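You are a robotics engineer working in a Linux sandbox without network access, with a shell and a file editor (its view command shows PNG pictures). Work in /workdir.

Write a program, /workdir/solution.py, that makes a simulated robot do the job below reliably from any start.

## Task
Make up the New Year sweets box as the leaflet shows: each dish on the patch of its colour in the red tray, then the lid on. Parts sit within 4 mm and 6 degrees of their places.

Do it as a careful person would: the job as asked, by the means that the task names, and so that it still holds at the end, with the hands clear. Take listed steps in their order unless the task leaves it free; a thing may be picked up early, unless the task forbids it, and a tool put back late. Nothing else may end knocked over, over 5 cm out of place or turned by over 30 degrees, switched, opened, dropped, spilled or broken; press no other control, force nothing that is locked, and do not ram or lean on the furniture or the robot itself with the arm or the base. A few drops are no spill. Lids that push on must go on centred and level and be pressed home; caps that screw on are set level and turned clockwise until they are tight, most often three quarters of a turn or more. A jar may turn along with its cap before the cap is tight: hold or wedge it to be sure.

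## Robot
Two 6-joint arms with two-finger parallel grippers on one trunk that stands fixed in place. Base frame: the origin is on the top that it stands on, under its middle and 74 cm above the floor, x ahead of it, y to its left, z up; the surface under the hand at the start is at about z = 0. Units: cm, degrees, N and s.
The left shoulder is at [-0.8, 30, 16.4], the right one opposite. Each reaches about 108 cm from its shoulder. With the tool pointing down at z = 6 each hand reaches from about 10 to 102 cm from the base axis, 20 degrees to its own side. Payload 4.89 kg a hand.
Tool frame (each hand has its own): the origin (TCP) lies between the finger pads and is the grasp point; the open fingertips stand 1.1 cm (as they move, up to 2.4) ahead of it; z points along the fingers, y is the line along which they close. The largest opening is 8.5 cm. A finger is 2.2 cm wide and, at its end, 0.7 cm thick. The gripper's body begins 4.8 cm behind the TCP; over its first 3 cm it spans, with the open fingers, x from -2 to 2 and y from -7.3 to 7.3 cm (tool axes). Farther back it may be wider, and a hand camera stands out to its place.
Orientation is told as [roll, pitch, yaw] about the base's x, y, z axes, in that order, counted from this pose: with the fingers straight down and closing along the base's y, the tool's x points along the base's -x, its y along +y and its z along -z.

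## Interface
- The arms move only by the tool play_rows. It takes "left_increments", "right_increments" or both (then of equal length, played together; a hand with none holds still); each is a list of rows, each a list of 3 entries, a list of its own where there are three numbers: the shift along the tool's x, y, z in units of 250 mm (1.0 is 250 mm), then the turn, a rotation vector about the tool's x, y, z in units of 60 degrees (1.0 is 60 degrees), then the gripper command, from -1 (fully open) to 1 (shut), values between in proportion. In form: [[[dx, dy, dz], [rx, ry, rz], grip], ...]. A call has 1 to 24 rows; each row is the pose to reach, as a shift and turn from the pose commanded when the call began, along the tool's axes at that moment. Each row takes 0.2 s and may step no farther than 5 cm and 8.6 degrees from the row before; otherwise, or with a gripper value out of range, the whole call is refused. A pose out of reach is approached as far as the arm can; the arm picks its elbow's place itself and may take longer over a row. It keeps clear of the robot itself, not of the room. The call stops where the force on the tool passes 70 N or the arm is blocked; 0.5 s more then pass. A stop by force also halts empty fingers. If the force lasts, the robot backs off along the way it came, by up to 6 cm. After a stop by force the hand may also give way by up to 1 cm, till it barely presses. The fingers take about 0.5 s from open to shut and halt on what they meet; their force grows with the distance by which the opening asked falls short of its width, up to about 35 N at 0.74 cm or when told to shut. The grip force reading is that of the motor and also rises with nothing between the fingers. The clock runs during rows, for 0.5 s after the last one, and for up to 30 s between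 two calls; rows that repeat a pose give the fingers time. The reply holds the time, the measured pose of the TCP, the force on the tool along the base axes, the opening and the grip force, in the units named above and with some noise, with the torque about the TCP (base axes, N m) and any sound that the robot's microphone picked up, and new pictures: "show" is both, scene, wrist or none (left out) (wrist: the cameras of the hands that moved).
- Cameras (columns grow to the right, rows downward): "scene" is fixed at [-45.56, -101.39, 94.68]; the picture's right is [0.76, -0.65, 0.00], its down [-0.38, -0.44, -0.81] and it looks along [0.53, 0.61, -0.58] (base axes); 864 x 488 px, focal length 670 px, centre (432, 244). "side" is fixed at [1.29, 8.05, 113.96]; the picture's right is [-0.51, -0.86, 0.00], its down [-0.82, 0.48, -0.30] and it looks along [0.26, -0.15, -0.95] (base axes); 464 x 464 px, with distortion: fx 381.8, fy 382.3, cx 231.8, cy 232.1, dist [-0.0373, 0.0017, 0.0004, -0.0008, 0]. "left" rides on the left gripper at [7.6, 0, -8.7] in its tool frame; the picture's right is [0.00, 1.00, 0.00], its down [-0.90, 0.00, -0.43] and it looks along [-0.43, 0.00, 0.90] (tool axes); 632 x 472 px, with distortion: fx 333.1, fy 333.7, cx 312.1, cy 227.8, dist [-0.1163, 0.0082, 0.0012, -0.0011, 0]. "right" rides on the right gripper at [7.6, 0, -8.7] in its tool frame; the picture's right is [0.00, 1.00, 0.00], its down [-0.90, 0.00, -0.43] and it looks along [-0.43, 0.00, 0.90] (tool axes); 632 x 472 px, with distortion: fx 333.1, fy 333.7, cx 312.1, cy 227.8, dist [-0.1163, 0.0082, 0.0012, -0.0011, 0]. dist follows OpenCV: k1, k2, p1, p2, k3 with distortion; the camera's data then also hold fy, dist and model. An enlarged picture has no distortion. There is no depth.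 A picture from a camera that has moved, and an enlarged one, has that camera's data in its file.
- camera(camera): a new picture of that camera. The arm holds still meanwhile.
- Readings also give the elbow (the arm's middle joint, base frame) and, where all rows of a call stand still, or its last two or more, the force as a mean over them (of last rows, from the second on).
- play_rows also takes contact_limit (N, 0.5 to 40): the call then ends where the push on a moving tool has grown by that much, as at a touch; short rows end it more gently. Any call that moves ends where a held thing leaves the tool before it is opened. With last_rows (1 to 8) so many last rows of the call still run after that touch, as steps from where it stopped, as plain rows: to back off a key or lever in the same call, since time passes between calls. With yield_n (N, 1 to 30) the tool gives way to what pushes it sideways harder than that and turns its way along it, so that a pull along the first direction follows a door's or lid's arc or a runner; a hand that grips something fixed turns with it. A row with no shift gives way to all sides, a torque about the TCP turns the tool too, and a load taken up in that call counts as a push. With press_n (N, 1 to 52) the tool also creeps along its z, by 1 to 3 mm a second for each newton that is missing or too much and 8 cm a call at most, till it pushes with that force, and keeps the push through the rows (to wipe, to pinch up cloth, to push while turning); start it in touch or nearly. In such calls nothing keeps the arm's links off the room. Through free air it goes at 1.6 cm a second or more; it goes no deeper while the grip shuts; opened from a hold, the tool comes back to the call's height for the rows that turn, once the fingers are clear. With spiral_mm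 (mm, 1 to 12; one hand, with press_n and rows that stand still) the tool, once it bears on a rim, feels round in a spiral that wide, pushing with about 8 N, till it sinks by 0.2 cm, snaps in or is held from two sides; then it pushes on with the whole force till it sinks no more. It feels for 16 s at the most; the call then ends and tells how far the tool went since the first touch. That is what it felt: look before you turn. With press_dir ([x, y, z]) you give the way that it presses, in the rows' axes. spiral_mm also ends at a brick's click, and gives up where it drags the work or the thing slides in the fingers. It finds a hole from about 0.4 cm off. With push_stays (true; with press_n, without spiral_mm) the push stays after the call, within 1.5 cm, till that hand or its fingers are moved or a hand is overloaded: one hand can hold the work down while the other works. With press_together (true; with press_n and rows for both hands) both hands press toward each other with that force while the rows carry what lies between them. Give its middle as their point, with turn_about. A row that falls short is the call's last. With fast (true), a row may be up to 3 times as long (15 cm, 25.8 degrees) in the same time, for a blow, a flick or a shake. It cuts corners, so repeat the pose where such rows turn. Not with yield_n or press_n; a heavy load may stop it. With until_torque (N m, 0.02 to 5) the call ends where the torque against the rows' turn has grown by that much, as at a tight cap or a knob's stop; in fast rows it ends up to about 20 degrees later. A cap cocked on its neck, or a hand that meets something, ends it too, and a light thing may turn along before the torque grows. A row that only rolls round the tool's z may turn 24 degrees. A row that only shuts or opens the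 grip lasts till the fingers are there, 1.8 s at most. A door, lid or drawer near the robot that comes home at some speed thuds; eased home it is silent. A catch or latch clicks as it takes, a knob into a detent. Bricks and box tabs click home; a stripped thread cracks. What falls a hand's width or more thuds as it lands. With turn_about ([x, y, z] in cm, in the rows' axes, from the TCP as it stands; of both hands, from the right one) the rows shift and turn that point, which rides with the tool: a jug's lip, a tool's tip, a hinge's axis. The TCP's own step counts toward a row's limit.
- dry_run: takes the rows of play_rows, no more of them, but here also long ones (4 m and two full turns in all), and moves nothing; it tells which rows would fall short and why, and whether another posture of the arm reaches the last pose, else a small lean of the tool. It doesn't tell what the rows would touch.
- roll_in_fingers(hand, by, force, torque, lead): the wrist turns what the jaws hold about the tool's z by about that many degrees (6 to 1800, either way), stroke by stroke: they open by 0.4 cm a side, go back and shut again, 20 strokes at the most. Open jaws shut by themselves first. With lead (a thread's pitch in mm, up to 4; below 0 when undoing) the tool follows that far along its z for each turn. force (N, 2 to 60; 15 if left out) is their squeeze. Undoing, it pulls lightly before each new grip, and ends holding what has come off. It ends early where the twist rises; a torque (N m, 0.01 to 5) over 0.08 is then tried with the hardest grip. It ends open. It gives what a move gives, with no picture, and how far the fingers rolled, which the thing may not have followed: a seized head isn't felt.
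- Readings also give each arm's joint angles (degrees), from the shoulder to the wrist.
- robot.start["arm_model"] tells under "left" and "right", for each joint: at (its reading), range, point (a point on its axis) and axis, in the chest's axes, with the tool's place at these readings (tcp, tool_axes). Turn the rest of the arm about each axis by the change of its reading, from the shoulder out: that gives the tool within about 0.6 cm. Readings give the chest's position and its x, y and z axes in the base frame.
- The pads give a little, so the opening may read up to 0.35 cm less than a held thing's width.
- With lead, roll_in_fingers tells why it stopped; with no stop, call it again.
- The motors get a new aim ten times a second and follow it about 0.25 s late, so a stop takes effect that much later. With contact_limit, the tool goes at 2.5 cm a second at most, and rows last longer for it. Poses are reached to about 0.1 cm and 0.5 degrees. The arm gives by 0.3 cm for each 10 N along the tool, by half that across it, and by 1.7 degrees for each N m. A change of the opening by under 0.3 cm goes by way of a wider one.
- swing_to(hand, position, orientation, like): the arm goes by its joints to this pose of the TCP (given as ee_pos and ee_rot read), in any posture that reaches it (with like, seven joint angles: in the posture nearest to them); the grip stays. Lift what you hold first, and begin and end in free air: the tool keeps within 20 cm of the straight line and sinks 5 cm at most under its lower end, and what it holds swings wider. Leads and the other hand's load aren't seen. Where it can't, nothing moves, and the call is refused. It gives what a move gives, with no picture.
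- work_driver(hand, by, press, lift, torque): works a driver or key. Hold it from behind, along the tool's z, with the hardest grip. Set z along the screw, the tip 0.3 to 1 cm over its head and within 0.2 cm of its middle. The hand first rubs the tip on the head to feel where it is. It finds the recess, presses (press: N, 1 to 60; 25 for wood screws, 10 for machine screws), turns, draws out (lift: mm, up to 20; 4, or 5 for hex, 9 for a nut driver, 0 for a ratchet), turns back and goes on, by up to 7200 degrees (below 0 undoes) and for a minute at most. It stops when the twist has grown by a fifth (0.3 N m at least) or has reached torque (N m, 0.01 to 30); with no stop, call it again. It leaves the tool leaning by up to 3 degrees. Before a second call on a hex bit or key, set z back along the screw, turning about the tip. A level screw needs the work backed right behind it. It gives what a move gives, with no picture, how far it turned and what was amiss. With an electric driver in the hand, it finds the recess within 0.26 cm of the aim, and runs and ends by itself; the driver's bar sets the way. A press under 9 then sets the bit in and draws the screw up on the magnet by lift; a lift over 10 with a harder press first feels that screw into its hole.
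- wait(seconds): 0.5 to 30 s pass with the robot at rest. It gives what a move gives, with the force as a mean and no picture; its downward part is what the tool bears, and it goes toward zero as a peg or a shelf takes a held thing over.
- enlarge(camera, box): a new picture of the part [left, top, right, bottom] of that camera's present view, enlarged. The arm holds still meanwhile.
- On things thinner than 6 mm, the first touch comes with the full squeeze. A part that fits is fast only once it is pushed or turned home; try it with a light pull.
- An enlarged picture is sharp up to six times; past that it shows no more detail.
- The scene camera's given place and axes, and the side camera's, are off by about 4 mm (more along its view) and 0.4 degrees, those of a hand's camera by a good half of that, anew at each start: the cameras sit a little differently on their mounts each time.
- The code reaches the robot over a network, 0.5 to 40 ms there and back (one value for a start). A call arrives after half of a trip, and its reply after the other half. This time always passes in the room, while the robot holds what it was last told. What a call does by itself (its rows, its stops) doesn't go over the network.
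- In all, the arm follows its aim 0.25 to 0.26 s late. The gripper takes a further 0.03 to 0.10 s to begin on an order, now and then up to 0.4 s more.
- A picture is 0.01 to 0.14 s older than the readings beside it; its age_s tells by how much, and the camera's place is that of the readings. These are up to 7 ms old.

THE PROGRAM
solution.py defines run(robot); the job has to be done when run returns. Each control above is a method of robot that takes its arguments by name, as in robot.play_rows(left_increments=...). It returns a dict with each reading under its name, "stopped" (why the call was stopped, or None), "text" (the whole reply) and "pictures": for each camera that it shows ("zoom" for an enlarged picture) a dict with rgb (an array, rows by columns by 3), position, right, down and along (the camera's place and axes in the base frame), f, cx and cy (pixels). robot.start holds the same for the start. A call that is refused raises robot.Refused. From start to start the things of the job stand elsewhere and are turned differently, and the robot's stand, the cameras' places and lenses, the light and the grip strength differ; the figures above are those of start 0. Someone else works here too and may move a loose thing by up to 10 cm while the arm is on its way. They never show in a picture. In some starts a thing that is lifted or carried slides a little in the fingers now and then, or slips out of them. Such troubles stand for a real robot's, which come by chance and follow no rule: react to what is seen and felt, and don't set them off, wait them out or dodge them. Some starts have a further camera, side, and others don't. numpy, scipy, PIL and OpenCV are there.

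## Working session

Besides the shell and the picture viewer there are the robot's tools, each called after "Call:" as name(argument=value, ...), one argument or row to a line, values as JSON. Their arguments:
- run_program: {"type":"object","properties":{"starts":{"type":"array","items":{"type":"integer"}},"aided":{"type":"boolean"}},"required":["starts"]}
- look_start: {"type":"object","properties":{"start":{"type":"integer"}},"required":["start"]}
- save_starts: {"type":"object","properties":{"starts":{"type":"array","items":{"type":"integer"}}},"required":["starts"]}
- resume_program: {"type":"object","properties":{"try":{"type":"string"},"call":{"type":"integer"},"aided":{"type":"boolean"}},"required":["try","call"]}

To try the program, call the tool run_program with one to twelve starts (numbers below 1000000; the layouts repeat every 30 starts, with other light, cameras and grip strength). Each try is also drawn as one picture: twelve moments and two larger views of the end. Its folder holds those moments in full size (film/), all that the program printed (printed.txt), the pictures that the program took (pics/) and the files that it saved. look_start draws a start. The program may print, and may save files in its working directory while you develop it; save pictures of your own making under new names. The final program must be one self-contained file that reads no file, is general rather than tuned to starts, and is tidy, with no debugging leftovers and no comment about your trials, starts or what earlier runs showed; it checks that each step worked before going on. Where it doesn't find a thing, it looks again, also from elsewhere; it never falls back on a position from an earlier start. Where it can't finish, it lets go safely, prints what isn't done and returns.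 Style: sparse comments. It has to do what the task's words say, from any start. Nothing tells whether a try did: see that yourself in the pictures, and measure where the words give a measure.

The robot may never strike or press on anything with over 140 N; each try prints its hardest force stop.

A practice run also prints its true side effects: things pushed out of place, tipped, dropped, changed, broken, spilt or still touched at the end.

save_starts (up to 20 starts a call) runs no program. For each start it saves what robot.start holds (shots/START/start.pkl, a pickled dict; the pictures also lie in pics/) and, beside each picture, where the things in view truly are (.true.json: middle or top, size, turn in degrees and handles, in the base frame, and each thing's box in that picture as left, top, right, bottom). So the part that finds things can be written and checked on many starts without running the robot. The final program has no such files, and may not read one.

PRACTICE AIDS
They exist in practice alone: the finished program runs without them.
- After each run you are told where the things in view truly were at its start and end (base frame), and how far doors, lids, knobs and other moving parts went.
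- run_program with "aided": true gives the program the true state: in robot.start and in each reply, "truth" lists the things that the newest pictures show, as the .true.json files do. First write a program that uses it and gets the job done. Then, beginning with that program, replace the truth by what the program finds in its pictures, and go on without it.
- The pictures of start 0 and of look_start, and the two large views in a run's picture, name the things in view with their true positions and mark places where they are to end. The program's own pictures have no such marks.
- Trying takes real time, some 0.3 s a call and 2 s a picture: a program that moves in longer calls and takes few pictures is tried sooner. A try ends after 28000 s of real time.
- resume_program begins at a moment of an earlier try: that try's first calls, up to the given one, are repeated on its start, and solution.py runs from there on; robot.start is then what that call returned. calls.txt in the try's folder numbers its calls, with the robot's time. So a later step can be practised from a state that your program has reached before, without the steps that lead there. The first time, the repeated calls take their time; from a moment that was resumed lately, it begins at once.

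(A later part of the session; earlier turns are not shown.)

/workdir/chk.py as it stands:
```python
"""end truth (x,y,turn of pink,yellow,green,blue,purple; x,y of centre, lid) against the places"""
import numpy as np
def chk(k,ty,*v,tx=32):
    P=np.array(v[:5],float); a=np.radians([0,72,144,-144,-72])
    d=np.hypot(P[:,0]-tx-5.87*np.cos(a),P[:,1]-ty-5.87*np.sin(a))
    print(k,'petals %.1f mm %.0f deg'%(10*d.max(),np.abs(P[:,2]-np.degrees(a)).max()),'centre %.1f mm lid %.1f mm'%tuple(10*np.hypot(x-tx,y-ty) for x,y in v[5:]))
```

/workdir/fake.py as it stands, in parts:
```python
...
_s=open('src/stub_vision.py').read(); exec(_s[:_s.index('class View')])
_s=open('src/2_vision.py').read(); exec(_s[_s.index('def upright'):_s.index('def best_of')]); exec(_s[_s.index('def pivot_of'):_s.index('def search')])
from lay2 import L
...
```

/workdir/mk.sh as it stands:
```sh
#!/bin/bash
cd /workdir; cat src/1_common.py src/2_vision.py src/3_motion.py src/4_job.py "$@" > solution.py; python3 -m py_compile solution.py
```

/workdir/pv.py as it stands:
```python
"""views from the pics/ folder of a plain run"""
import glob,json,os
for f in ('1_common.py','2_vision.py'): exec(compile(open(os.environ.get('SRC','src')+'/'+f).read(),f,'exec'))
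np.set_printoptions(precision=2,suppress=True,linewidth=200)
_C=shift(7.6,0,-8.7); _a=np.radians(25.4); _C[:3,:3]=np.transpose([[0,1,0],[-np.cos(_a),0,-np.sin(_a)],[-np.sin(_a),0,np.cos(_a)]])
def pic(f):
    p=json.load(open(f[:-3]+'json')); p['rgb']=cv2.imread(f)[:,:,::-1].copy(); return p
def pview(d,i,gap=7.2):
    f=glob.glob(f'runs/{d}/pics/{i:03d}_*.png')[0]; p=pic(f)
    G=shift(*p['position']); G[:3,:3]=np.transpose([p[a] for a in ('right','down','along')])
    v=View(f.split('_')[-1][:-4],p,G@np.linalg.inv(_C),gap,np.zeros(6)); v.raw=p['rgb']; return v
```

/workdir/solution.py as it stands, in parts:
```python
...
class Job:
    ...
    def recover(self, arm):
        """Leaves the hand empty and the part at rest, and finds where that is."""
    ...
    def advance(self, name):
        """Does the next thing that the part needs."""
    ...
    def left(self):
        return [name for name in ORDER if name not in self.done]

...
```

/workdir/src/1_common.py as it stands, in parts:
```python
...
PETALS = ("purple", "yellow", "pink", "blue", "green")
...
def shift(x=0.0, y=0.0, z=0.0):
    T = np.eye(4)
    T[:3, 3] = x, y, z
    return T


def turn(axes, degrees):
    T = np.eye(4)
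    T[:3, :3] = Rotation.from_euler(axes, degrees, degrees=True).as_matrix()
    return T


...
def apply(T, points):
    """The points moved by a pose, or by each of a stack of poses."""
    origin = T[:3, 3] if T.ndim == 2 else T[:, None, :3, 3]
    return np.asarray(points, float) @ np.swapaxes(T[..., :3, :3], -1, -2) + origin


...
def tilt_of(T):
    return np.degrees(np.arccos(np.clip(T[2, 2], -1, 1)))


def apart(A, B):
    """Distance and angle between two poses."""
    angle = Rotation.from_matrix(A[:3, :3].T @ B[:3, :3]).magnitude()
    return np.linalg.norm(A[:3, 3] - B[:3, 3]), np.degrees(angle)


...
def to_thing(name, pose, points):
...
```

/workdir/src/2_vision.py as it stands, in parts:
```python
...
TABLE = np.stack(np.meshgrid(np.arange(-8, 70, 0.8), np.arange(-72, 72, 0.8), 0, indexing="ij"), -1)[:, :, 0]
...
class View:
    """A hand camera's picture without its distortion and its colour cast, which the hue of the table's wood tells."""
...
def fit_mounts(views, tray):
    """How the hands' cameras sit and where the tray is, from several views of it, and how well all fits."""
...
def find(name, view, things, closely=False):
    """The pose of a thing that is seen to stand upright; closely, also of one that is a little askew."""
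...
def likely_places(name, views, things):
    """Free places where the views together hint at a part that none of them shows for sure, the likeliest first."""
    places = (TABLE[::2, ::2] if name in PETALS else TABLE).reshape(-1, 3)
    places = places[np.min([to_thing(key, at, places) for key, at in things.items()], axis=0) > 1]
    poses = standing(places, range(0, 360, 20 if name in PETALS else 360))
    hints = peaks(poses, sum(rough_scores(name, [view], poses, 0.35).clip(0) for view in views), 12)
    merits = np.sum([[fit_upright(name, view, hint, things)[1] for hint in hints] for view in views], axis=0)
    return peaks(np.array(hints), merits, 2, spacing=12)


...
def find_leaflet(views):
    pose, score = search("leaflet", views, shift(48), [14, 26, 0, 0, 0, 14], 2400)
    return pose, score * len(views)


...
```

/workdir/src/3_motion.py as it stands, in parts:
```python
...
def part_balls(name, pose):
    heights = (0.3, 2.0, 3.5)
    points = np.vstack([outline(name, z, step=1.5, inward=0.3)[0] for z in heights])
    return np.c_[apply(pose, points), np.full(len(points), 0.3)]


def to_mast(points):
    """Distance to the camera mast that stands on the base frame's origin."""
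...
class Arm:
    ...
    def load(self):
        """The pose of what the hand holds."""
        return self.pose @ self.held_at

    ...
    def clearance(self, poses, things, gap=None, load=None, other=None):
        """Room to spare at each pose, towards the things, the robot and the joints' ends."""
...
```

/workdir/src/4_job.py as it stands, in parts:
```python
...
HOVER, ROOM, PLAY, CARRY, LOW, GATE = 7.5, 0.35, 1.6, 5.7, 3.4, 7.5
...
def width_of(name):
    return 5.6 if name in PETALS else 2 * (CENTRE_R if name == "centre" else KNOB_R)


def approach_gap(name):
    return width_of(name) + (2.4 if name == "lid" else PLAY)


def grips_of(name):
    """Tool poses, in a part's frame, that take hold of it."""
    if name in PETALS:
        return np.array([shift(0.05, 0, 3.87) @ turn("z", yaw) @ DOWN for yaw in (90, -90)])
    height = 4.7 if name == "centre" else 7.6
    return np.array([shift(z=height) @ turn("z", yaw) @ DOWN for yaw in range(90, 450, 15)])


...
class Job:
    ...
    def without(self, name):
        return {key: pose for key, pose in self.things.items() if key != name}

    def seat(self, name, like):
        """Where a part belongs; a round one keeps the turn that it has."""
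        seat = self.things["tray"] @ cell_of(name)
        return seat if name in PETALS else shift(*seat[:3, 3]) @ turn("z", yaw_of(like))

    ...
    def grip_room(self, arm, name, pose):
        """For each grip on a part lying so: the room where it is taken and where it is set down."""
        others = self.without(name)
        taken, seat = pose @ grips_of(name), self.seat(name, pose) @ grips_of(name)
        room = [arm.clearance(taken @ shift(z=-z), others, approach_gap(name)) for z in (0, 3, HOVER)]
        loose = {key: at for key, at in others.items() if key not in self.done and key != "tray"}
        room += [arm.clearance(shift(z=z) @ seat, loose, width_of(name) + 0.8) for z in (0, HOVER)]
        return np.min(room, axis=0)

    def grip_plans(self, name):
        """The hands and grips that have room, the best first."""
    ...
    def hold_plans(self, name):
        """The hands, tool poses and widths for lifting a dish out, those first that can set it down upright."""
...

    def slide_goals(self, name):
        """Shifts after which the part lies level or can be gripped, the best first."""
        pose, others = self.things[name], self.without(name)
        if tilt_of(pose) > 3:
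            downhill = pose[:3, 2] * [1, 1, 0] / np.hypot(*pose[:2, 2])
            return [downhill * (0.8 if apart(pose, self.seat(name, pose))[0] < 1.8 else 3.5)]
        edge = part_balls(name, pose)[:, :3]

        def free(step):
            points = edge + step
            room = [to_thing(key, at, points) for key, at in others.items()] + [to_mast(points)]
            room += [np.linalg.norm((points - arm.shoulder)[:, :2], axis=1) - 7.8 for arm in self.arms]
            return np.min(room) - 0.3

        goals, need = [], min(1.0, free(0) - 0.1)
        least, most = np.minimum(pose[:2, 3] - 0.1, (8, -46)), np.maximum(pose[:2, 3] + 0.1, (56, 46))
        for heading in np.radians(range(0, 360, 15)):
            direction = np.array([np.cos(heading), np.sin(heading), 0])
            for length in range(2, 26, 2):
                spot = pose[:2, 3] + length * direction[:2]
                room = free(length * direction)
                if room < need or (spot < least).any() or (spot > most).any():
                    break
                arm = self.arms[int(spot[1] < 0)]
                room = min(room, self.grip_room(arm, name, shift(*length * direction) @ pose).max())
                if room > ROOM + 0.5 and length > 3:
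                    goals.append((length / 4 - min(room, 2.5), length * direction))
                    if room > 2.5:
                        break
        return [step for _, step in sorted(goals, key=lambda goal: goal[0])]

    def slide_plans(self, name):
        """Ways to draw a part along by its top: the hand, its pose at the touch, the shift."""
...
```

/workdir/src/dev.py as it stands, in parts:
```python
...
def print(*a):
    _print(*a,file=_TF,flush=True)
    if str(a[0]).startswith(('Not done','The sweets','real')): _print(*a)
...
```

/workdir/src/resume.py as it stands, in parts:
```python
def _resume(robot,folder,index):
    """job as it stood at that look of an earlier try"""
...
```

```bash
cd /workdir && export OMP_NUM_THREADS=1 OPENBLAS_NUM_THREADS=1; python3 - <<'E'
from chk import chk
chk(167,12,(37.9,12.1,0),(33.8,17.6,72),(27.2,15.5,144),(27.4,8.7,-144),(33.8,6.4,-72),(32,12.1),(32,12))
chk(1096,2,(32.9,2,0),(28.8,7.6,72),(22.3,5.4,144),(22.3,-1.4,-144),(28.9,-3.6,-72),(27,2),(27.1,2),tx=27)
chk(1037,12,(37.9,12.1,0),(33.9,17.6,72),(27.2,15.4,144),(27.3,8.6,-144),(33.8,6.5,-72),(32,12.1),(32.1,11.9))
chk(1033,2,(37.9,2,0),(33.8,7.6,72),(27.2,5.4,144),(27.2,-1.5,-144),(33.7,-3.6,-72),(32,2),(32.1,2))
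chk(1046,-3,(32.9,-2.9,0),(28.8,2.6,72),(22.3,0.4,144),(22.2,-6.5,-144),(28.8,-8.6,-72),(27.1,-3),(27.1,-3.1),tx=27)
chk(177,2,(37.9,2,-2),(33.8,7.6,72),(27.3,5.5,144),(27.3,-1.5,-144),(33.8,-3.6,-72),(32,2),(32.1,1.9))
chk(181,2,(37.9,2.1,1),(33.8,7.6,72),(27.3,5.3,145),(27.3,-1.5,-144),(33.9,-3.5,-72),(32,2),(32.1,1.8))
chk(190,-8,(37.8,-8,0),(33.8,-2.4,73),(27.2,-4.6,143),(27.2,-11.3,-144),(33.8,-13.5,-72),(32,-8),(32.1,-7.9))
import glob,json
print([(f.split('/')[-1][:5],round(json.load(open(f))['position'][2])) for f in sorted(glob.glob('runs/048_start167/pics/*.json'))[4:24]])
E
cat > t68.py <<'E'
import sys
exec(open('pv.py').read())
for d in sys.argv[1:]:
    d=d.split('/')[-1]; F=sorted(glob.glob(f'runs/{d}/pics/*_left.png')+glob.glob(f'runs/{d}/pics/*_right.png'))[2:]; V=[]; wood={}
    for f in F[:15]:
        p=pic(f); h=f.split('_')[-1][:-4]; G=shift(*p['position']); G[:3,:3]=np.transpose([p[a] for a in ('right','down','along')])
        V.append(View(h,p,G@np.linalg.inv(_C),8.5,np.zeros(6),wood.get(h))); wood[h]=V[-1].wood
    th={}; first=0
    for v in V[:7]:
        P=find('tray',v,{})
        if P is not None: th={'tray':P}; first+=1
    ok=[v for v in V if find('tray',v,th) is not None]
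    print(d,'tray seen in',first,'of 7; calib views',[sum(v.hand==h for v in ok) for h in wood],'merit %.2f'%fit_mounts(ok,th['tray'])[2],'leaflet %.2f'%find_leaflet(V[:7])[1],flush=True)
E
timeout 400 python3 t68.py runs/045_* runs/047_* > /tmp/f1.txt 2>&1 &
timeout 400 python3 t68.py runs/046_* runs/048_* > /tmp/f2.txt 2>&1; wait; cat /tmp/f1.txt /tmp/f2.txt
```

```text
167 petals 2.1 mm 0 deg centre 1.0 mm lid 0.0 mm
1096 petals 0.9 mm 0 deg centre 0.0 mm lid 1.0 mm
1037 petals 1.0 mm 0 deg centre 1.0 mm lid 1.4 mm
1033 petals 1.2 mm 0 deg centre 0.0 mm lid 1.0 mm
1046 petals 1.0 mm 0 deg centre 1.0 mm lid 1.4 mm
177 petals 0.7 mm 2 deg centre 0.0 mm lid 1.4 mm
181 petals 1.6 mm 1 deg centre 0.0 mm lid 2.2 mm
190 petals 1.6 mm 1 deg centre 0.0 mm lid 1.4 mm
[('008_l', 43), ('011_l', 43), ('015_l', 43), ('019_l', 43), ('025_r', 43), ('028_r', 43), ('032_r', 43), ('038_l', 35), ('041_l', 21), ('045_l', 22), ('048_l', 21), ('054_r', 35), ('058_r', 22), ('061_r', 22), ('065_r', 22), ('074_l', 20), ('076_l', 14), ('082_l', 14), ('088_l', 18), ('091_l', 16)]
045_start1004 tray seen in 6 of 7; calib views [8, 7] merit 0.57 leaflet 2.38
045_start1014 tray seen in 7 of 7; calib views [8, 7] merit 0.56 leaflet 2.40
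045_start1018 tray seen in 7 of 7; calib views [8, 7] merit 0.51 leaflet 2.96
045_start1019 tray seen in 7 of 7; calib views [8, 7] merit 0.58 leaflet 2.91
045_start1023 tray seen in 7 of 7; calib views [8, 7] merit 0.54 leaflet 2.26
045_start1048 tray seen in 7 of 7; calib views [8, 7] merit 0.56 leaflet 2.83
045_start1056 tray seen in 7 of 7; calib views [8, 7] merit 0.65 leaflet 2.82
045_start155 tray seen in 7 of 7; calib views [8, 7] merit 0.52 leaflet 2.39
047_start161 tray seen in 6 of 7; calib views [8, 7] merit 0.58 leaflet 2.28
047_start162 tray seen in 6 of 7; calib views [8, 7] merit 0.55 leaflet 2.25
047_start163 tray seen in 7 of 7; calib views [7, 8] merit 0.59 leaflet 2.33
047_start165 tray seen in 6 of 7; calib views [8, 7] merit 0.57 leaflet 2.23
047_start167 tray seen in 6 of 7; calib views [6, 6] merit 0.56 leaflet 2.46
047_start170 tray seen in 7 of 7; calib views [8, 7] merit 0.57 leaflet 2.26
047_start171 tray seen in 7 of 7; calib views [8, 7] merit 0.57 leaflet 2.36
047_start175 tray seen in 7 of 7; calib views [8, 7] merit 0.54 leaflet 2.32
046_start1009 tray seen in 6 of 7; calib views [8, 7] merit 0.56 leaflet 2.87
046_start1022 tray seen in 7 of 7; calib views [8, 7] merit 0.55 leaflet 2.30
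046_start1028 tray seen in 6 of 7; calib views [8, 7] merit 0.56 leaflet 2.21
046_start1042 tray seen in 7 of 7; calib views [8, 7] merit 0.57 leaflet 2.74
046_start1050 tray seen in 6 of 7; calib views [7, 8] merit 0.60 leaflet 1.77
046_start1073 tray seen in 7 of 7; calib views [8, 7] merit 0.57 leaflet 2.30
046_start1087 tray seen in 7 of 7; calib views [8, 7] merit 0.58 leaflet 2.53
046_start1089 tray seen in 7 of 7; calib views [8, 7] merit 0.56 leaflet 2.40
048_start1033 tray seen in 7 of 7; calib views [7, 8] merit 0.54 leaflet 2.29
048_start1037 tray seen in 6 of 7; calib views [8, 7] merit 0.57 leaflet 2.52
048_start1046 tray seen in 7 of 7; calib views [8, 7] merit 0.53 leaflet 2.81
048_start1096 tray seen in 6 of 7; calib views [8, 7] merit 0.56 leaflet 2.82
048_start167 tray seen in 6 of 7; calib views [8, 7] merit 0.58 leaflet 2.47
048_start177 tray seen in 7 of 7; calib views [8, 7] merit 0.55 leaflet 2.34
048_start181 tray seen in 7 of 7; calib views [8, 7] merit 0.60 leaflet 2.38
048_start190 tray seen in 6 of 7; calib views [8, 7] merit 0.55 leaflet 2.73
```

```bash
cd /workdir && cat src/drops.py src/modes.py src/case.py
```

```text
TRIES=12
_carry=Job.carry; _PLAN={}; _RNG=[None]
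def _plan(robot):
    p=lambda s:np.r_[s['left_ee_pos'],s['right_ee_pos']]
    k=min(range(30),key=lambda k:np.abs(p(_pk.load(open(f'/workdir/shots/{k}/start.pkl','rb')))-p(robot.start)).sum())
    r=_RNG[0]=np.random.default_rng(k+_SEED); mode=_MODES.get(k,'pcl'); print('layout',k,mode)
    if 'p' in mode:
        for n in PETALS:
            c=r.integers(6)
            _PLAN[n]=[[(LOW,r.uniform(0.7,2),0)],[(LOW,r.uniform(3.5,5),0)],[(CARRY,*r.uniform(-2.5,2.5,2))],[(CARRY,r.uniform(3.5,6),r.uniform(-4,4))],[(CARRY,r.uniform(0,3),r.choice([-1,1])*r.uniform(3,6))],[(LOW,r.uniform(0.3,0.8),0)]][c]
    if 'c' in mode: _PLAN['centre']=[(CARRY,r.uniform(*x),0) for x in ((0.95,1.1),(1.1,1.5),(0.6,0.95))]
    if 'l' in mode: _PLAN['lid']=[(CARRY,r.uniform(*x),0) for x in ((14,18),(9,14),(3,9),(0.8,3))]
def _c(self,arm,name):
    if _RNG[0] is None: _plan(arm.robot)
    if not _PLAN.get(name): return _carry(self,arm,name)
    z,a,b=_PLAN[name].pop(0); S=self.seat(name,arm.load)
    if name in PETALS: P=at_height(S,z)@shift(a,b)
    else:
        d=(arm.load-S)[:3,3]*[1,1,0]; d/=np.linalg.norm(d); P=shift(*d*a)@at_height(S,z)
    if not self.go(arm,arm.tool_for(at_height(P,CARRY)),level=arm.tool_for(at_height(P,CARRY))[2,3]): return _carry(self,arm,name)
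    arm.move(arm.tool_for(P)); print('INJECTED drop',name,'z',z,'off %.1f %.1f'%(a,b))
    arm.grip(width_of(name)+1.0); arm.move(shift(z=3.5)@arm.pose); arm.grip(0.0)
    raise Failed('drop')
Job.carry=_c
_SEED=200; _MODES={28:'c',10:'c',11:'c',12:'l',14:'l',16:'p'}
_CASE=('027_start28',81)
```

```bash
cd /workdir && cat > src/modes.py <<'E'
_SEED=300; _MODES={10:'c',12:'l',16:'p',17:'',14:''}; _BLIND=[]
_find=find
def find(name,view,things,closely=False):
    return None if name in _BLIND and name not in things else _find(name,view,things,closely)
_lp=likely_places
def likely_places(n,V,th):
    P=_lp(n,V,th); print('LEADS',n,len(V),[p[:2,3] for p in P]); return P
_run2=run
def run(robot):
    p=lambda s:np.r_[s['left_ee_pos'],s['right_ee_pos']]
    k=min(range(30),key=lambda k:np.abs(p(_pk.load(open(f'/workdir/shots/{k}/start.pkl','rb')))-p(robot.start)).sum())
    _BLIND.extend({17:['purple','centre','lid'],14:['pink','blue','green']}.get(k,[])); _run2(robot)
E
./mk.sh src/dev.py src/drops.py src/modes.py
```

```text
(no output)
```

Call:
run_program(
  starts=[167,1004,1096,190,162],
  aided=true,
)

```text
start 167: the program ran to its end; ended at 1436 s after 770 calls; force stops 0; side effects: none; picture: runs/049_start167/film.png
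truly, at the start (base frame, cm): pink petal dish middle [16.9, -8.0, 1.9], turned -93.0 degrees; yellow petal dish middle [24.6, 51.4, 1.9], turned 65.0 degrees; green petal dish middle [39.3, 31.0, 1.9], turned -142.0 degrees; blue petal dish middle [16.9, -21.9, 1.9], turned 144.0 degrees; purple petal dish middle [13.2, 9.3, 1.9], turned -9.0 degrees; round centre dish middle [26.5, 29.0, 1.9], turned 153.0 degrees; gift tray lid middle [47.3, -23.3, 3.6], turned 15.0 degrees; leaflet middle [58.5, 22.7, 13.3], turned -84.0 degrees; round gift tray middle [32.0, 12.0, 1.1], turned -90.0 degrees
truly, at the end (base frame, cm): pink petal dish middle [52.3, 13.0, 2.9], turned -82.0 degrees; yellow petal dish middle [33.9, 17.6, 2.5], turned 73.0 degrees; green petal dish middle [39.3, 31.0, 1.9], turned -142.0 degrees; blue petal dish middle [16.9, -21.9, 1.9], turned 144.0 degrees; purple petal dish middle [33.8, 6.5, 2.5], turned -72.0 degrees; round centre dish middle [26.5, 29.0, 1.9], turned 153.0 degrees; gift tray lid middle [47.3, -23.3, 3.6], turned 15.0 degrees
Not done: pink, blue, green, centre, lid
real 1939 s cpu 570 s looks 202

start 1004: the program ran to its end; ended at 756 s after 568 calls; force stops 0; side effects: none; picture: runs/049_start1004/film.png
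truly, at the start (base frame, cm): pink petal dish middle [19.0, -13.0, 1.9], turned -40.0 degrees; yellow petal dish middle [30.5, 37.2, 1.9], turned -22.0 degrees; green petal dish middle [42.8, 23.4, 1.9], turned -70.0 degrees; blue petal dish middle [20.6, -30.6, 1.9], turned 80.0 degrees; purple petal dish middle [7.7, 21.5, 1.9], turned 153.0 degrees; round centre dish middle [41.4, 38.9, 1.9], turned -28.0 degrees; gift tray lid middle [42.5, -19.0, 3.6], turned -90.0 degrees; leaflet middle [62.4, 7.0, 13.3], turned -90.0 degrees; round gift tray middle [32.0, 7.0, 1.1], turned -90.0 degrees
truly, at the end (base frame, cm): pink petal dish middle [37.9, 7.0, 2.5], turned 0.0 degrees; yellow petal dish middle [33.9, 12.6, 2.5], turned 72.0 degrees; green petal dish middle [27.2, 10.4, 2.5], turned 144.0 degrees; blue petal dish middle [27.3, 3.5, 2.5], turned -145.0 degrees; purple petal dish middle [33.8, 1.4, 2.5], turned -72.0 degrees; round centre dish middle [32.1, 7.0, 2.5], turned -27.0 degrees; gift tray lid middle [32.0, 7.0, 4.2], turned -84.0 degrees
The sweets box is made up.
real 882 s cpu 125 s looks 143

start 1096: the program ran to its end; ended at 2334 s after 1413 calls; force stops 0; side effects: none; picture: runs/049_start1096/film.png
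truly, at the start (base frame, cm): pink petal dish middle [9.4, -16.8, 1.9], turned 40.0 degrees; yellow petal dish middle [8.1, 22.5, 1.9], turned -21.0 degrees; green petal dish middle [39.6, 20.6, 1.9], turned 143.0 degrees; blue petal dish middle [21.8, -28.4, 1.9], turned 164.0 degrees; purple petal dish middle [22.2, 21.6, 1.9], turned -38.0 degrees; round centre dish middle [47.5, 32.6, 1.9], turned 14.0 degrees; gift tray lid middle [37.5, -24.0, 3.6], turned -90.0 degrees; leaflet middle [57.4, 2.0, 13.3], turned -90.0 degrees; round gift tray middle [27.0, 2.0, 1.1], turned -90.0 degrees
truly, at the end (base frame, cm): pink petal dish middle [32.6, 2.2, 2.5], turned -2.0 degrees; yellow petal dish middle [28.7, 7.8, 2.5], turned 69.0 degrees; green petal dish middle [22.2, 5.9, 2.5], turned 144.0 degrees; blue petal dish middle [21.9, -1.0, 2.5], turned -144.0 degrees; purple petal dish middle [28.4, -3.3, 2.5], turned -74.0 degrees; round centre dish middle [26.8, 2.3, 2.5], turned 0.0 degrees; gift tray lid middle [26.6, 2.3, 4.2], turned -97.0 degrees
The sweets box is made up.
real 2792 s cpu 579 s looks 312

start 190: the program ran to its end; ended at 1146 s after 682 calls; force stops 0; side effects: none; picture: runs/049_start190/film.png
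truly, at the start (base frame, cm): pink petal dish middle [10.3, -13.1, 1.9], turned -80.0 degrees; yellow petal dish middle [36.3, 27.3, 1.9], turned -140.0 degrees; green petal dish middle [26.8, 12.0, 1.9], turned 115.0 degrees; blue petal dish middle [29.6, -47.8, 1.9], turned 34.0 degrees; purple petal dish middle [13.6, 29.1, 1.9], turned -150.0 degrees; round centre dish middle [49.5, 23.2, 1.9], turned -8.0 degrees; gift tray lid middle [56.2, -40.3, 3.6], turned 12.0 degrees; leaflet middle [57.6, -5.4, 13.3], turned -85.0 degrees; round gift tray middle [32.0, -8.0, 1.1], turned -90.0 degrees
truly, at the end (base frame, cm): pink petal dish middle [37.9, -7.9, 2.5], turned 0.0 degrees; yellow petal dish middle [33.8, -2.4, 2.5], turned 70.0 degrees; green petal dish middle [27.3, -4.5, 2.5], turned 146.0 degrees; blue petal dish middle [27.2, -11.3, 2.5], turned -144.0 degrees; purple petal dish middle [33.9, -13.6, 2.5], turned -72.0 degrees; round centre dish middle [32.0, -8.0, 2.5], turned -19.0 degrees; gift tray lid middle [32.1, -8.0, 4.2], turned 12.0 degrees
The sweets box is made up.
real 1323 s cpu 225 s looks 144

start 162: the program ran to its end; ended at 1841 s after 1232 calls; force stops 0; side effects: none; picture: runs/049_start162/film.png
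truly, at the start (base frame, cm): pink petal dish middle [18.3, -7.2, 1.9], turned 42.0 degrees; yellow petal dish middle [37.4, 49.9, 1.9], turned -83.0 degrees; green petal dish middle [41.0, 31.1, 1.9], turned -158.0 degrees; blue petal dish middle [12.1, -24.6, 1.9], turned 112.0 degrees; purple petal dish middle [14.8, 12.0, 1.9], turned -14.0 degrees; round centre dish middle [28.9, 30.6, 1.9], turned -101.0 degrees; gift tray lid middle [41.8, -16.6, 3.6], turned -91.0 degrees; leaflet middle [62.4, 12.0, 13.3], turned -90.0 degrees; round gift tray middle [32.0, 12.0, 1.1], turned -90.0 degrees
truly, at the end (base frame, cm): pink petal dish middle [37.9, 12.1, 2.5], turned 1.0 degrees; yellow petal dish middle [33.8, 17.6, 2.5], turned 71.0 degrees; green petal dish middle [27.3, 15.5, 2.5], turned 144.0 degrees; blue petal dish middle [27.3, 8.6, 2.5], turned -142.0 degrees; purple petal dish middle [33.8, 6.4, 2.5], turned -72.0 degrees; round centre dish middle [32.0, 12.0, 2.5], turned -96.0 degrees; gift tray lid middle [32.2, 12.0, 4.2], turned -90.0 degrees
The sweets box is made up.
real 2249 s cpu 396 s looks 276
```

```bash
cd /workdir && ./mk.sh && md5sum solution.py; grep -h LEADS runs/049_start167/trace.txt runs/049_start1004/trace.txt; grep -c INJECTED runs/049_*/trace.txt; awk '/pick \[.pink/{f=1} f' runs/049_start167/trace.txt | grep -v ' look ' | cut -c1-210 | uniq | head -90
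```

```text
7502912cf0d8da9b29ec59b8081f819e  solution.py
LEADS pink 16 [array([ 22.4, -64. ]), array([46.4, 12.8])]
LEADS pink 16 [array([ 22.4, -64. ]), array([46.4, 12.8])]
LEADS green 16 [array([43.2, 24. ])]
LEADS blue 16 [array([ 20.8, -30.4])]
LEADS pink 16 [array([ 19.2, -12.8]), array([ 24. , -62.4])]
runs/049_start1004/trace.txt:0
runs/049_start1096/trace.txt:12
runs/049_start162/trace.txt:12
runs/049_start167/trace.txt:3
runs/049_start190/trace.txt:3
pick ['pink'] t=351
      saw pink [16.9  -8.16  0.  ] yaw -93.0 tilt 0.0  m 0 off seat 29.35 93.5  ERR [ 0.   -0.08  0.  ] yaw -0.0 tilt 0.0/0
      saw pink [16.91 -8.13  0.  ] yaw -93.0 tilt 0.0  m 0 off seat 29.32 93.4  ERR [ 0.02 -0.04  0.  ] yaw 0.0 tilt 0.0/0
place ['right', 'pink'] t=375
      held pink change [ 0.04 -0.02  0.05] 0.5 vs seat [-21.33 -20.17   0.67] yaw -93.9 tilt 0.3 tray [32.09 12.09] 0.4  ERR [ 0.01 -0.01  0.07] yaw -0.5 tilt 0.3/0
INJECTED drop pink z 5.7 off 4.3 -0.0
the pink part has slipped from the fingers
recover ['right'] t=387
inspect ['pink'] t=388
    target pink NOT SEEN
    STUDY pink 8 views to 68 [0.   0.93] [45.74 11.69  3.18] tilt 97  ERR [-0.07 -0.12  0.12] yaw -65.8 tilt 97.3/90 31s
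inspect ['pink'] t=430
    target pink NOT SEEN
    STUDY pink 8 views to 76 [0.   0.89] [45.85 11.82  3.25] tilt 99  ERR [0.03 0.03 0.13] yaw -67.0 tilt 99.1/90 30s
lift_out ['pink'] t=496
slide ['pink'] t=496
      touch left to [47.01 11.82  5.51] at [47.01 11.79  7.93] ['contact_limit'] F [-0.3, 0.2, 1.7] M [0.03, 0.01, -0.03] gap 0.02 stopped in row 16 (left hand): the force on the tool changed by as muc []
    play left to [50.49 12.15  7.93] at [50.56 12.15  8.21] ['press_n', 'press_dir'] F [-1.4, -0.1, 6.0] M [0.04, 0.11, 0.03] gap 0.02  []
    target pink NOT SEEN
inspect ['pink'] t=539
    target pink NOT SEEN
    STUDY pink 8 views to 85 [0.   0.84] [45.78 11.6   3.2 ] tilt 97  ERR [-0.03  0.    0.15] yaw -71.1 tilt 97.1/90 30s
inspect ['pink'] t=567
    target pink NOT SEEN
    STUDY pink 8 views to 93 [0.   0.88] [45.76 11.62  3.2 ] tilt 98  ERR [-0.06  0.05  0.12] yaw -61.0 tilt 98.0/90 29s
lift_out ['pink'] t=626
slide ['pink'] t=626
      touch left to [47.   11.83  5.51] at [47.01 11.88  7.96] ['contact_limit'] F [0.4, -0.5, 1.1] M [0.0, -0.01, 0.0] gap 0.02 stopped in row 16 (left hand): the force on the tool changed by as muc []
    play left to [50.49 12.3   7.96] at [50.45 12.3   7.9 ] ['press_n', 'press_dir'] F [-0.9, 0.0, 3.5] M [-0.02, 0.08, 0.0] gap 0.02  []
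    target pink NOT SEEN
inspect ['pink'] t=669
    target pink NOT SEEN
    STUDY pink 8 views to 102 [0.   0.74] [46.39 11.33  3.69] tilt 107  ERR [-0.38  0.01  0.33] yaw -80.5 tilt 106.6/90 31s
inspect ['pink'] t=698
    target pink NOT SEEN
    STUDY pink 8 views to 110 [0.   0.77] [46.44 11.04  3.68] tilt 107  ERR [-0.34 -0.19  0.31] yaw -83.2 tilt 106.7/90 30s
lift_out ['pink'] t=757
slide ['pink'] t=757
      touch left to [47.41 11.31  5.62] at [47.53 11.32  7.93] ['contact_limit'] F [0.5, 0.2, 0.4] M [-0.03, -0.03, 0.02] gap 0.02 stopped in row 18 (left hand): the force on the tool changed by as muc []
    play left to [50.99 11.82  7.93] at [50.84 11.85  7.96] ['press_n', 'press_dir'] F [-2.4, 0.3, 5.4] M [0.02, 0.02, 0.01] gap 0.02  []
    target pink NOT SEEN
inspect ['pink'] t=800
    target pink NOT SEEN
    STUDY pink 8 views to 119 [0.   0.35] [47.62 11.3   5.31] tilt 118  ERR [-2.07  0.    1.6 ] yaw -73.4 tilt 117.8/90 33s
inspect ['pink'] t=828
    target pink NOT SEEN
    STUDY pink 8 views to 127 [0.   0.37] [47.74 10.37  5.26] tilt 117  ERR [-1.94 -0.95  1.57] yaw -143.3 tilt 116.8/90 33s
lift_out ['pink'] t=888
    play left to [48.48 11.46  5.44] at [48.36 11.44  6.09] [] F [-5.4, -1.9, 16.3] M [-0.23, -0.09, 0.01] gap 1.56  []
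    play left to [44.01 15.72 10.85] at [44.19 15.67  9.98] [] F [-0.3, 0.6, -0.9] M [0.0, 0.02, -0.04] gap 2.39  []
the fingers did not get round the pink part
inspect ['pink'] t=938
    target pink NOT SEEN
    STUDY pink 8 views to 135 [0.  0.2] NONE  ERR [-52.38 -13.    -1.  ] yaw 82.0 tilt 0.0/90 32s
    target pink NOT SEEN
LEADS pink 16 [array([ 22.4, -64. ]), array([46.4, 12.8])]
    target pink NOT SEEN
    STUDY pink 9 views to 160 [0.   0.11] NONE  ERR [-52.38 -13.    -1.  ] yaw 82.0 tilt 0.0/90 39s
    target pink NOT SEEN
    STUDY pink 8 views to 168 [0.   0.21] NONE  ERR [-52.38 -13.    -1.  ] yaw 82.0 tilt 0.0/90 31s
the pink part was not found
inspect ['pink'] t=1188
    target pink NOT SEEN
LEADS pink 16 [array([ 22.4, -64. ]), array([46.4, 12.8])]
    target pink NOT SEEN
    STUDY pink 9 views to 193 [0.   0.11] NONE  ERR [-52.38 -13.    -1.  ] yaw 82.0 tilt 0.0/90 32s
    target pink NOT SEEN
    STUDY pink 8 views to 201 [0.   0.21] NONE  ERR [-52.38 -13.    -1.  ] yaw 82.0 tilt 0.0/90 25s
the pink part was not found
    play right to [ 36. -27.  58.] at [ 36.24 -26.8   58.3 ] [] F [-0.7, 0.0, 0.2] M [-0.02, -0.01, 0.0] gap 0.0  []
Not done: pink, blue, green, centre, lid
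real 1939 s cpu 570 s looks 202
```

View /workdir/runs/049_start167/film.png

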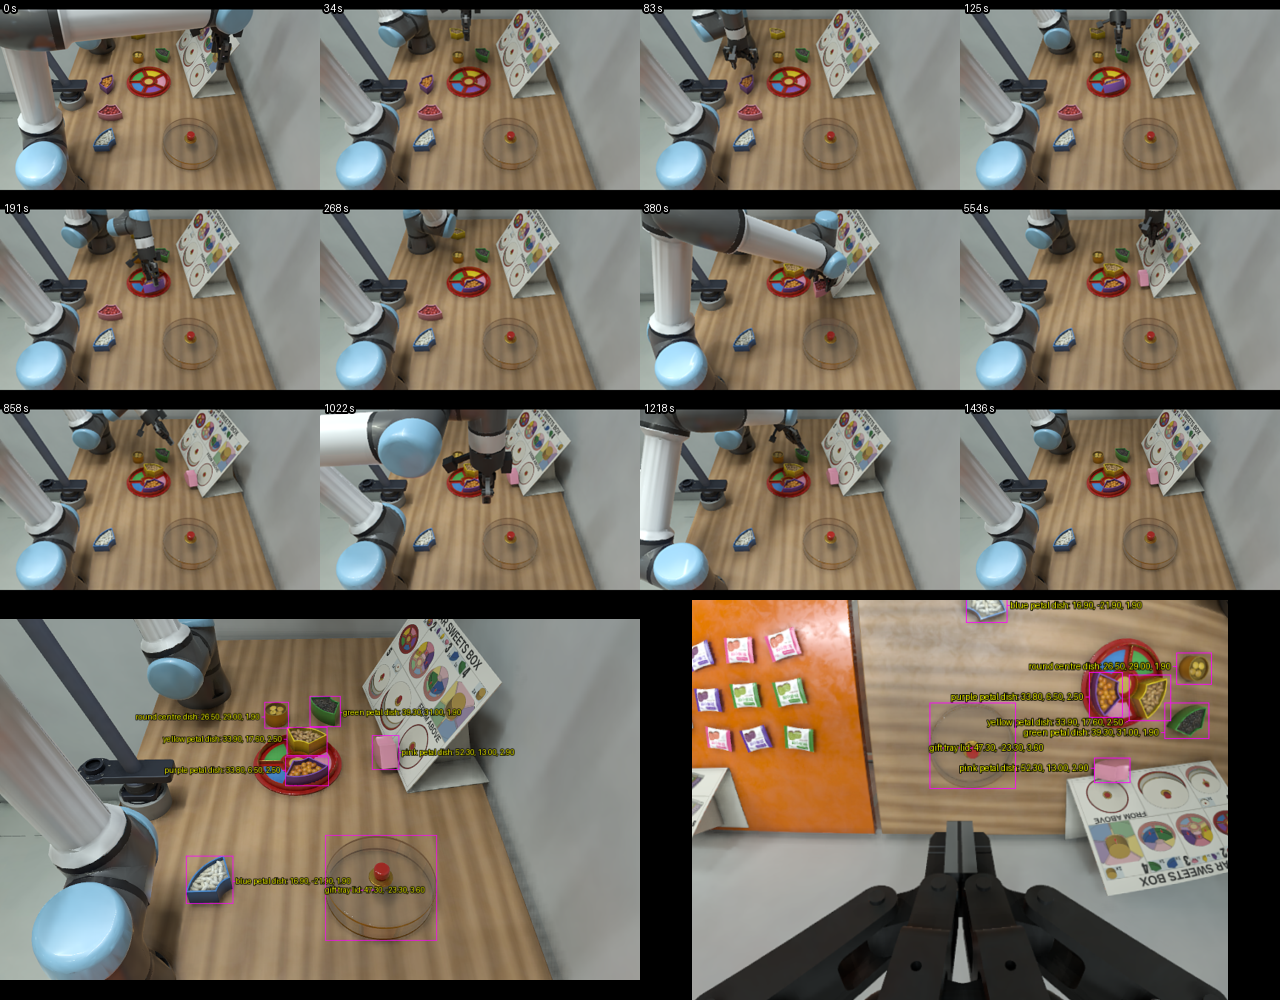

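```bash
cd /workdir && export OMP_NUM_THREADS=1 OPENBLAS_NUM_THREADS=1; python3 - <<'E'
p='src/4_job.py'; s=open(p).read()
old=s[s.index('    def slide_goals(self, name):'):s.index('        goals, need = [], min(1.0, free(0) - 0.1)')]
new='''    def slide_goals(self, name):
        """Shifts after which the part lies level or can be gripped, the best first."""
        pose = self.things[name]
        edge, tipped = part_balls(name, pose)[:, :3], tilt_of(pose) > 3
        others = self.loose(name) if tipped else self.without(name)

        def free(step):
            points = edge + step
            room = [to_thing(key, at, points) for key, at in others.items()] + [to_mast(points)]
            room += [np.linalg.norm((points - arm.shoulder)[:, :2], axis=1) - 7.8 for arm in self.arms]
            return np.min(room) - 0.3

'''
s=s.replace(old,new)
s=s.replace('''        goals, need = [], min(1.0, free(0) - 0.1)
''','''        goals, need = [], min(1.0, free(0) - 0.1)
        if tipped:
            downhill = pose[:3, 2] * [1, 1, 0] / np.hypot(*pose[:2, 2])
            step = downhill * (0.8 if apart(pose, self.seat(name, pose))[0] < 1.8 else 3.5)
            if free(step) > min(0.0, need):
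                return [step]
            steps = [apply(turn("z", angle), 12 * downhill) for angle in (75, -75, 90, -90, 105, -105)]
            return sorted((step for step in steps if min(free(step * t) for t in (0.2, 0.6, 1)) > need), key=free)[::-1]
''')
s=s.replace('''    def seat(self, name, like):
''','''    def loose(self, name):
        """The things other than a part, the tray and what is seated in it."""
        return {key: pose for key, pose in self.without(name).items() if key not in self.done and key != "tray"}

    def seat(self, name, like):
''')
old=s[s.index('        others = self.without(name)\n        taken, seat ='):s.index('        return np.min(room, axis=0)\n\n    def grip_plans')]
new='''        taken, seat = pose @ grips_of(name), self.seat(name, pose) @ grips_of(name)
        room = [arm.clearance(taken @ shift(z=-z), self.without(name), approach_gap(name)) for z in (0, 3, HOVER)]
        room += [arm.clearance(shift(z=z) @ seat, self.loose(name), width_of(name) + 0.8) for z in (0, HOVER)]
'''
s=s.replace(old,new)
open(p,'w').write(s)
p='src/2_vision.py'; s=open(p).read()
s=s.replace('''    places = (TABLE[::2, ::2] if name in PETALS else TABLE).reshape(-1, 3)
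''','''    grid = TABLE[::2, ::2] if name in PETALS else TABLE
    places = grid[np.abs(grid[..., 1] - things["tray"][1, 3]) < 58]
''')
open(p,'w').write(s)
E
cat src/resume.py; grep -n -E "^  \[(5[89]|6[0-3]|7[67])\]" runs/049_start167/trace.txt | cut -c1-140
cat > t69.py <<'E'
import pickle,time
for f in ('1_common.py','2_vision.py','3_motion.py','4_job.py'): exec(compile(open('src/'+f).read(),f,'exec'))
np.set_printoptions(precision=1,suppress=True)
L=pickle.load(open('runs/049_start167/log.pkl','rb')); e=L[77]
class R: start=pickle.load(open('shots/17/start.pkl','rb'))
J=Job(R); J.things=dict(L[76]['things']); J.done=set(e['done'])
print(J.things['pink'][:3,3],J.slide_goals('pink'))
P=list(itertools.islice(J.slide_plans('pink'),3)); print([(a.name,round(180-tilt_of(T)),s) for a,T,s in P])
for k in (0.5,0.75,1):
    J.things['pink']=shift(*P[0][2]*k)@L[76]['things']['pink']; t=time.time(); print(k,len(J.hold_plans('pink')),round(time.time()-t))
E
python3 t69.py
```

```text
def _resume(robot,folder,index):
    """job as it stood at that look of an earlier try"""
    L=_pk.load(open(f'/workdir/runs/{folder}/log.pkl','rb')); e=L[index]
    st=_pk.load(open('/workdir/shots/%d/start.pkl'%(int(folder.split('start')[1].split('_')[0])%30),'rb'))
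    robot=_Count(robot); robot.start={**st,**robot.start}
    j=Job(robot); _JOB[0]=j; j.things=dict(e['things']); j.done=set(e['done'])
    for a in j.arms:
        a.mount=[x for x in L if x['arm']==a.name][-1]['mount']; a.opening=a.gap
        if a.name==e['arm'] and e['holds']: a.holds,a.held_at,a.opening=e['holds'],e['held_at'],0.0
    return j,j.arms[e['arm']=='right']
def run(robot):
    try: probe(robot)
    finally: _pk.dump(_LOG,open('log.pkl','wb'))
126:  [58] t=368 call 254 look right advance/pick/confirm [16.7 -7.8 11.3] gap 7.19
128:  [59] t=370 call 256 look right advance/pick/confirm [16.9 -8.2  5.9] gap 7.19
131:  [60] t=376 call 261 look right advance/place/measure_hold [16.9 -8.2  5.1] gap 5.6
137:  [61] t=397 call 275 look left inspect/study/views_of [45.2 12.2 18.9] gap 0.02
139:  [62] t=399 call 278 look left inspect/study/views_of [42.8 12.1 30.6] gap 0.02
141:  [63] t=403 call 281 look left inspect/study/views_of [43.8  9.6 18.8] gap 0.02
162:  [76] t=496 call 326 look left inspect/study/views_round [36.9 16.8 18.7] gap 0.02
168:  [77] t=539 call 334 look left work/advance/slide [51.5 14.  16.2] gap 0.02
[45.7 11.7  3.2] [array([ -2. , -11.8,   0. ]), array([  1.1, -11.9,   0. ])]
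[('left', 0, array([ -2. , -11.8,   0. ])), ('left', 0, array([ -2. , -11.8,   0. ])), ('left', 0, array([  1.1, -11.9,   0. ]))]
0.5 128 0
0.75 164 0
1 162 0
```

```bash
cd /workdir && cat > src/probe.py <<'E'

def probe(robot):
    j,arm=_resume(robot,'049_start167',76); t0=_tm.time()
    for a in j.arms: a.wood=np.array([0.16,0.22])
    for _ in range(6):
        if 'pink' in j.done or _tm.time()-t0>480: break
        try:
            for a in j.arms:
                if a.holds: j.recover(a)
            j.advance('pink')
        except Failed as e: print(e)
    print('Not done',j.left())
E
./mk.sh src/dev.py src/resume.py src/probe.py
```

```text
(no output)
```

Call:
resume_program(
  try="049_start167",
  call=275,
  aided=true,
)

```text
start 167: the program ran to its end; ended at 695 s after 152 calls; force stops 0; side effects: none; picture: runs/050_start167/film.png
truly, at the start (base frame, cm): pink petal dish middle [16.9, -8.0, 1.9], turned -93.0 degrees; yellow petal dish middle [24.6, 51.4, 1.9], turned 65.0 degrees; green petal dish middle [39.3, 31.0, 1.9], turned -142.0 degrees; blue petal dish middle [16.9, -21.9, 1.9], turned 144.0 degrees; purple petal dish middle [13.2, 9.3, 1.9], turned -9.0 degrees; round centre dish middle [26.5, 29.0, 1.9], turned 153.0 degrees; gift tray lid middle [47.3, -23.3, 3.6], turned 15.0 degrees; leaflet middle [58.5, 22.7, 13.3], turned -84.0 degrees; round gift tray middle [32.0, 12.0, 1.1], turned -90.0 degrees
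truly, at the end (base frame, cm): pink petal dish middle [37.9, 12.1, 2.5], turned 0.0 degrees; yellow petal dish middle [33.9, 17.6, 2.5], turned 73.0 degrees; green petal dish middle [39.3, 31.0, 1.9], turned -142.0 degrees; blue petal dish middle [16.9, -21.9, 1.9], turned 144.0 degrees; purple petal dish middle [33.8, 6.5, 2.5], turned -72.0 degrees; round centre dish middle [26.5, 29.0, 1.9], turned 153.0 degrees; gift tray lid middle [47.3, -23.3, 3.6], turned 15.0 degrees; round gift tray middle [32.0, 12.0, 1.1], turned -90.0 degrees; leaflet middle [58.5, 22.7, 13.3], turned -84.0 degrees
Not done ['blue', 'green', 'centre', 'lid']
```

```bash
cd /workdir && ./mk.sh; d=$(ls -d runs/050*); grep -v ' look ' $d/trace.txt | cut -c1-190 | uniq | head -70
```

```text
inspect ['pink'] t=397
    target pink NOT SEEN
    STUDY pink 8 views to 7 [0.   0.87] [45.79 11.89  3.24] tilt 98  ERR [-0.03  0.1   0.16] yaw -61.3 tilt 98.0/90 32s
lift_out ['pink'] t=426
slide ['pink'] t=426
      touch left to [47.71 12.11  5.36] at [47.66 12.11  7.82] ['contact_limit'] F [0.4, 0.8, 0.7] M [0.02, -0.05, 0.0] gap 0.0 stopped in row 15 (left hand): the force on the tool changed b
    play left to [45.8   0.25  7.82] at [45.84  0.18  7.81] ['press_n', 'press_dir'] F [1.3, 0.3, 3.2] M [0.0, -0.02, 0.0] gap 0.0  []
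    target pink NOT SEEN
inspect ['pink'] t=472
    target pink NOT SEEN
    STUDY pink 9 views to 17 [0.   0.91] [44.15  3.87  2.95] tilt 94  ERR [0.15 0.01 0.01] yaw -36.1 tilt 93.8/90 31s
inspect ['pink'] t=512
    target pink NOT SEEN
    STUDY pink 9 views to 26 [0.   0.91] [44.08  3.83  2.95] tilt 92  ERR [ 0.07 -0.03  0.06] yaw -29.0 tilt 92.4/90 31s
lift_out ['pink'] t=583
recover ['right'] t=628
put_down ['right'] t=628
      touch right to [43.47  0.87  3.08] at [43.49  0.86  4.8 ] ['contact_limit'] F [-0.6, 0.6, 0.2] M [0.03, -0.03, 0.03] gap 3.83 stopped in row 5 (right hand): the force on the tool chang
inspect ['pink'] t=637
      saw pink [44.68  1.17 -0.  ] yaw -0.8 tilt 0.0  m 0 off seat 12.80 0.8  ERR [-0.01 -0.03 -0.  ] yaw 0.2 tilt 0.0/0
review [] t=643
      lev purple z 0.51 m 3.1  ERR [ 0.02 -0.01 -0.09] yaw 0.1 tilt 0.8/0
      lev yellow z 0.56 m 6.0  ERR [-0.05 -0.01 -0.04] yaw -0.3 tilt 0.2/0
pick ['pink'] t=659
      saw pink [44.73  1.19 -0.  ] yaw -0.9 tilt 0.0  m 0 off seat 12.76 0.6  ERR [ 0.04 -0.01 -0.  ] yaw 0.1 tilt 0.0/0
      saw pink [44.71  1.2   0.  ] yaw -0.7 tilt 0.0  m 0 off seat 12.74 0.4  ERR [0.03 0.   0.  ] yaw 0.3 tilt 0.0/0
place ['left', 'pink'] t=673
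      held pink change [0.06 0.03 0.04] 0.5 vs seat [  6.73 -10.76   0.6 ] yaw -0.4 tilt 0.2 tray [32.   12.05] -0.3  ERR [ 0.09  0.02 -0.  ] yaw 0.3 tilt 0.2/0
      held pink change [ 0.01 -0.05 -0.01] 0.2 vs seat [ 7.58 -0.13  5.11] yaw -0.2 tilt 0.3 tray [31.96 12.05] 0.1  ERR [0.04 0.03 0.01] yaw -0.2 tilt 0.3/0
      held pink change [ 0.05 -0.02  0.02] 0.2 vs seat [ 7.48 -0.09  2.81] yaw -0.5 tilt 0.4 tray [31.99 12.04] 0.3  ERR [0.09 0.03 0.01] yaw -0.3 tilt 0.4/1
insert ['left', 'pink'] t=684
      held pink change [-0.04  0.02 -0.04] 0.1 vs seat [-0.02 -0.03  2.81] yaw -0.1 tilt 0.1 tray [31.98 12.07] 0.3  ERR [ 0.08 -0.03  0.01] yaw 0.2 tilt 0.1/0
      touch left to [37.99 12.12  4.46] at [38.   12.11  5.39] ['contact_limit'] F [-0.8, 0.0, -0.2] M [0.01, 0.03, 0.03] gap 5.6 stopped in row 6 (left hand): the force on the tool changed 
    play left to [38.   12.11  5.39] at [38.02 12.09  4.46] ['press_n', 'yield_n'] F [-1.6, 1.8, 5.0] M [0.0, 0.12, 0.0] gap 5.6  []
    play left to [38.02 12.09  4.46] at [38.02 12.09  4.46] ['press_n', 'yield_n'] F [-1.1, 1.2, 5.3] M [-0.03, 0.11, 0.0] gap 5.6  []
      saw pink [38.02 12.09  0.6 ] yaw 0.3 tilt 0.0  m 0 off seat 0.02 0.1  ERR [ 0.03 -0.01  0.  ] yaw 0.3 tilt 0.0/0
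Not done ['blue', 'green', 'centre', 'lid']
```

```bash
cd /workdir && export OMP_NUM_THREADS=1 OPENBLAS_NUM_THREADS=1 && ./mk.sh && python3 -c "import solution" && awk 'length>120' solution.py | wc -l; python3 - <<'E'
import ast,re,collections
s=open('solution.py').read(); t=ast.parse(s); w=collections.Counter(re.findall(r'\w+',s))
names={n.name for n in ast.walk(t) if isinstance(n,(ast.FunctionDef,ast.ClassDef))}|{n.id for n in ast.walk(t) if isinstance(n,ast.Name) and isinstance(n.ctx,ast.Store)}
print('unused',[n for n in names if w[n]<2])
E
grep -n -E "#|print\(|open\(|pickle|truth" solution.py | cut -c1-140; python3 fuzz.py "[3,8,19]"; rm -rf src_old12; cp -r src src_old12; md5sum solution.py
```

```text
0
unused ['run']
176:# ---------------------------------------------------------------- pictures
178:# Each colour is a stretch in the plane (log R/G, log G/B), with a tolerance.
298:# ---------------------------------------------------------------- what things look like
401:# ---------------------------------------------------------------- fitting
571:# ---------------------------------------------------------------- finding things
730:# ---------------------------------------------------------------- clearance
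815:# ---------------------------------------------------------------- arms
1039:                # Low down, the way is straight up or down; only an empty hand may have to leave aslant.
1070:# ---------------------------------------------------------------- the job
1074:# Places to look from, for the left hand: x, y, z, pitch, yaw.
1077:# Looks at the tray: distance, yaw.
1168:    # ------------------------------------------------------------ getting about
1191:    # ------------------------------------------------------------ looking
1366:    # ------------------------------------------------------------ planning
1450:    # ------------------------------------------------------------ handling
1630:            print(trouble)
1666:            print(trouble)
1679:                print(trouble)
1699:            print(trouble)
1700:    print("Not done: " + ", ".join(job.left()) if job.left() else "The sweets box is made up.")
3 3 OK wall 9.0 calls 233   
8 8 OK wall 1.4 calls 207   
19 19 OK wall 2.5 calls 248   
40d76a52615028771f25b07f81e157e0  solution.py
```

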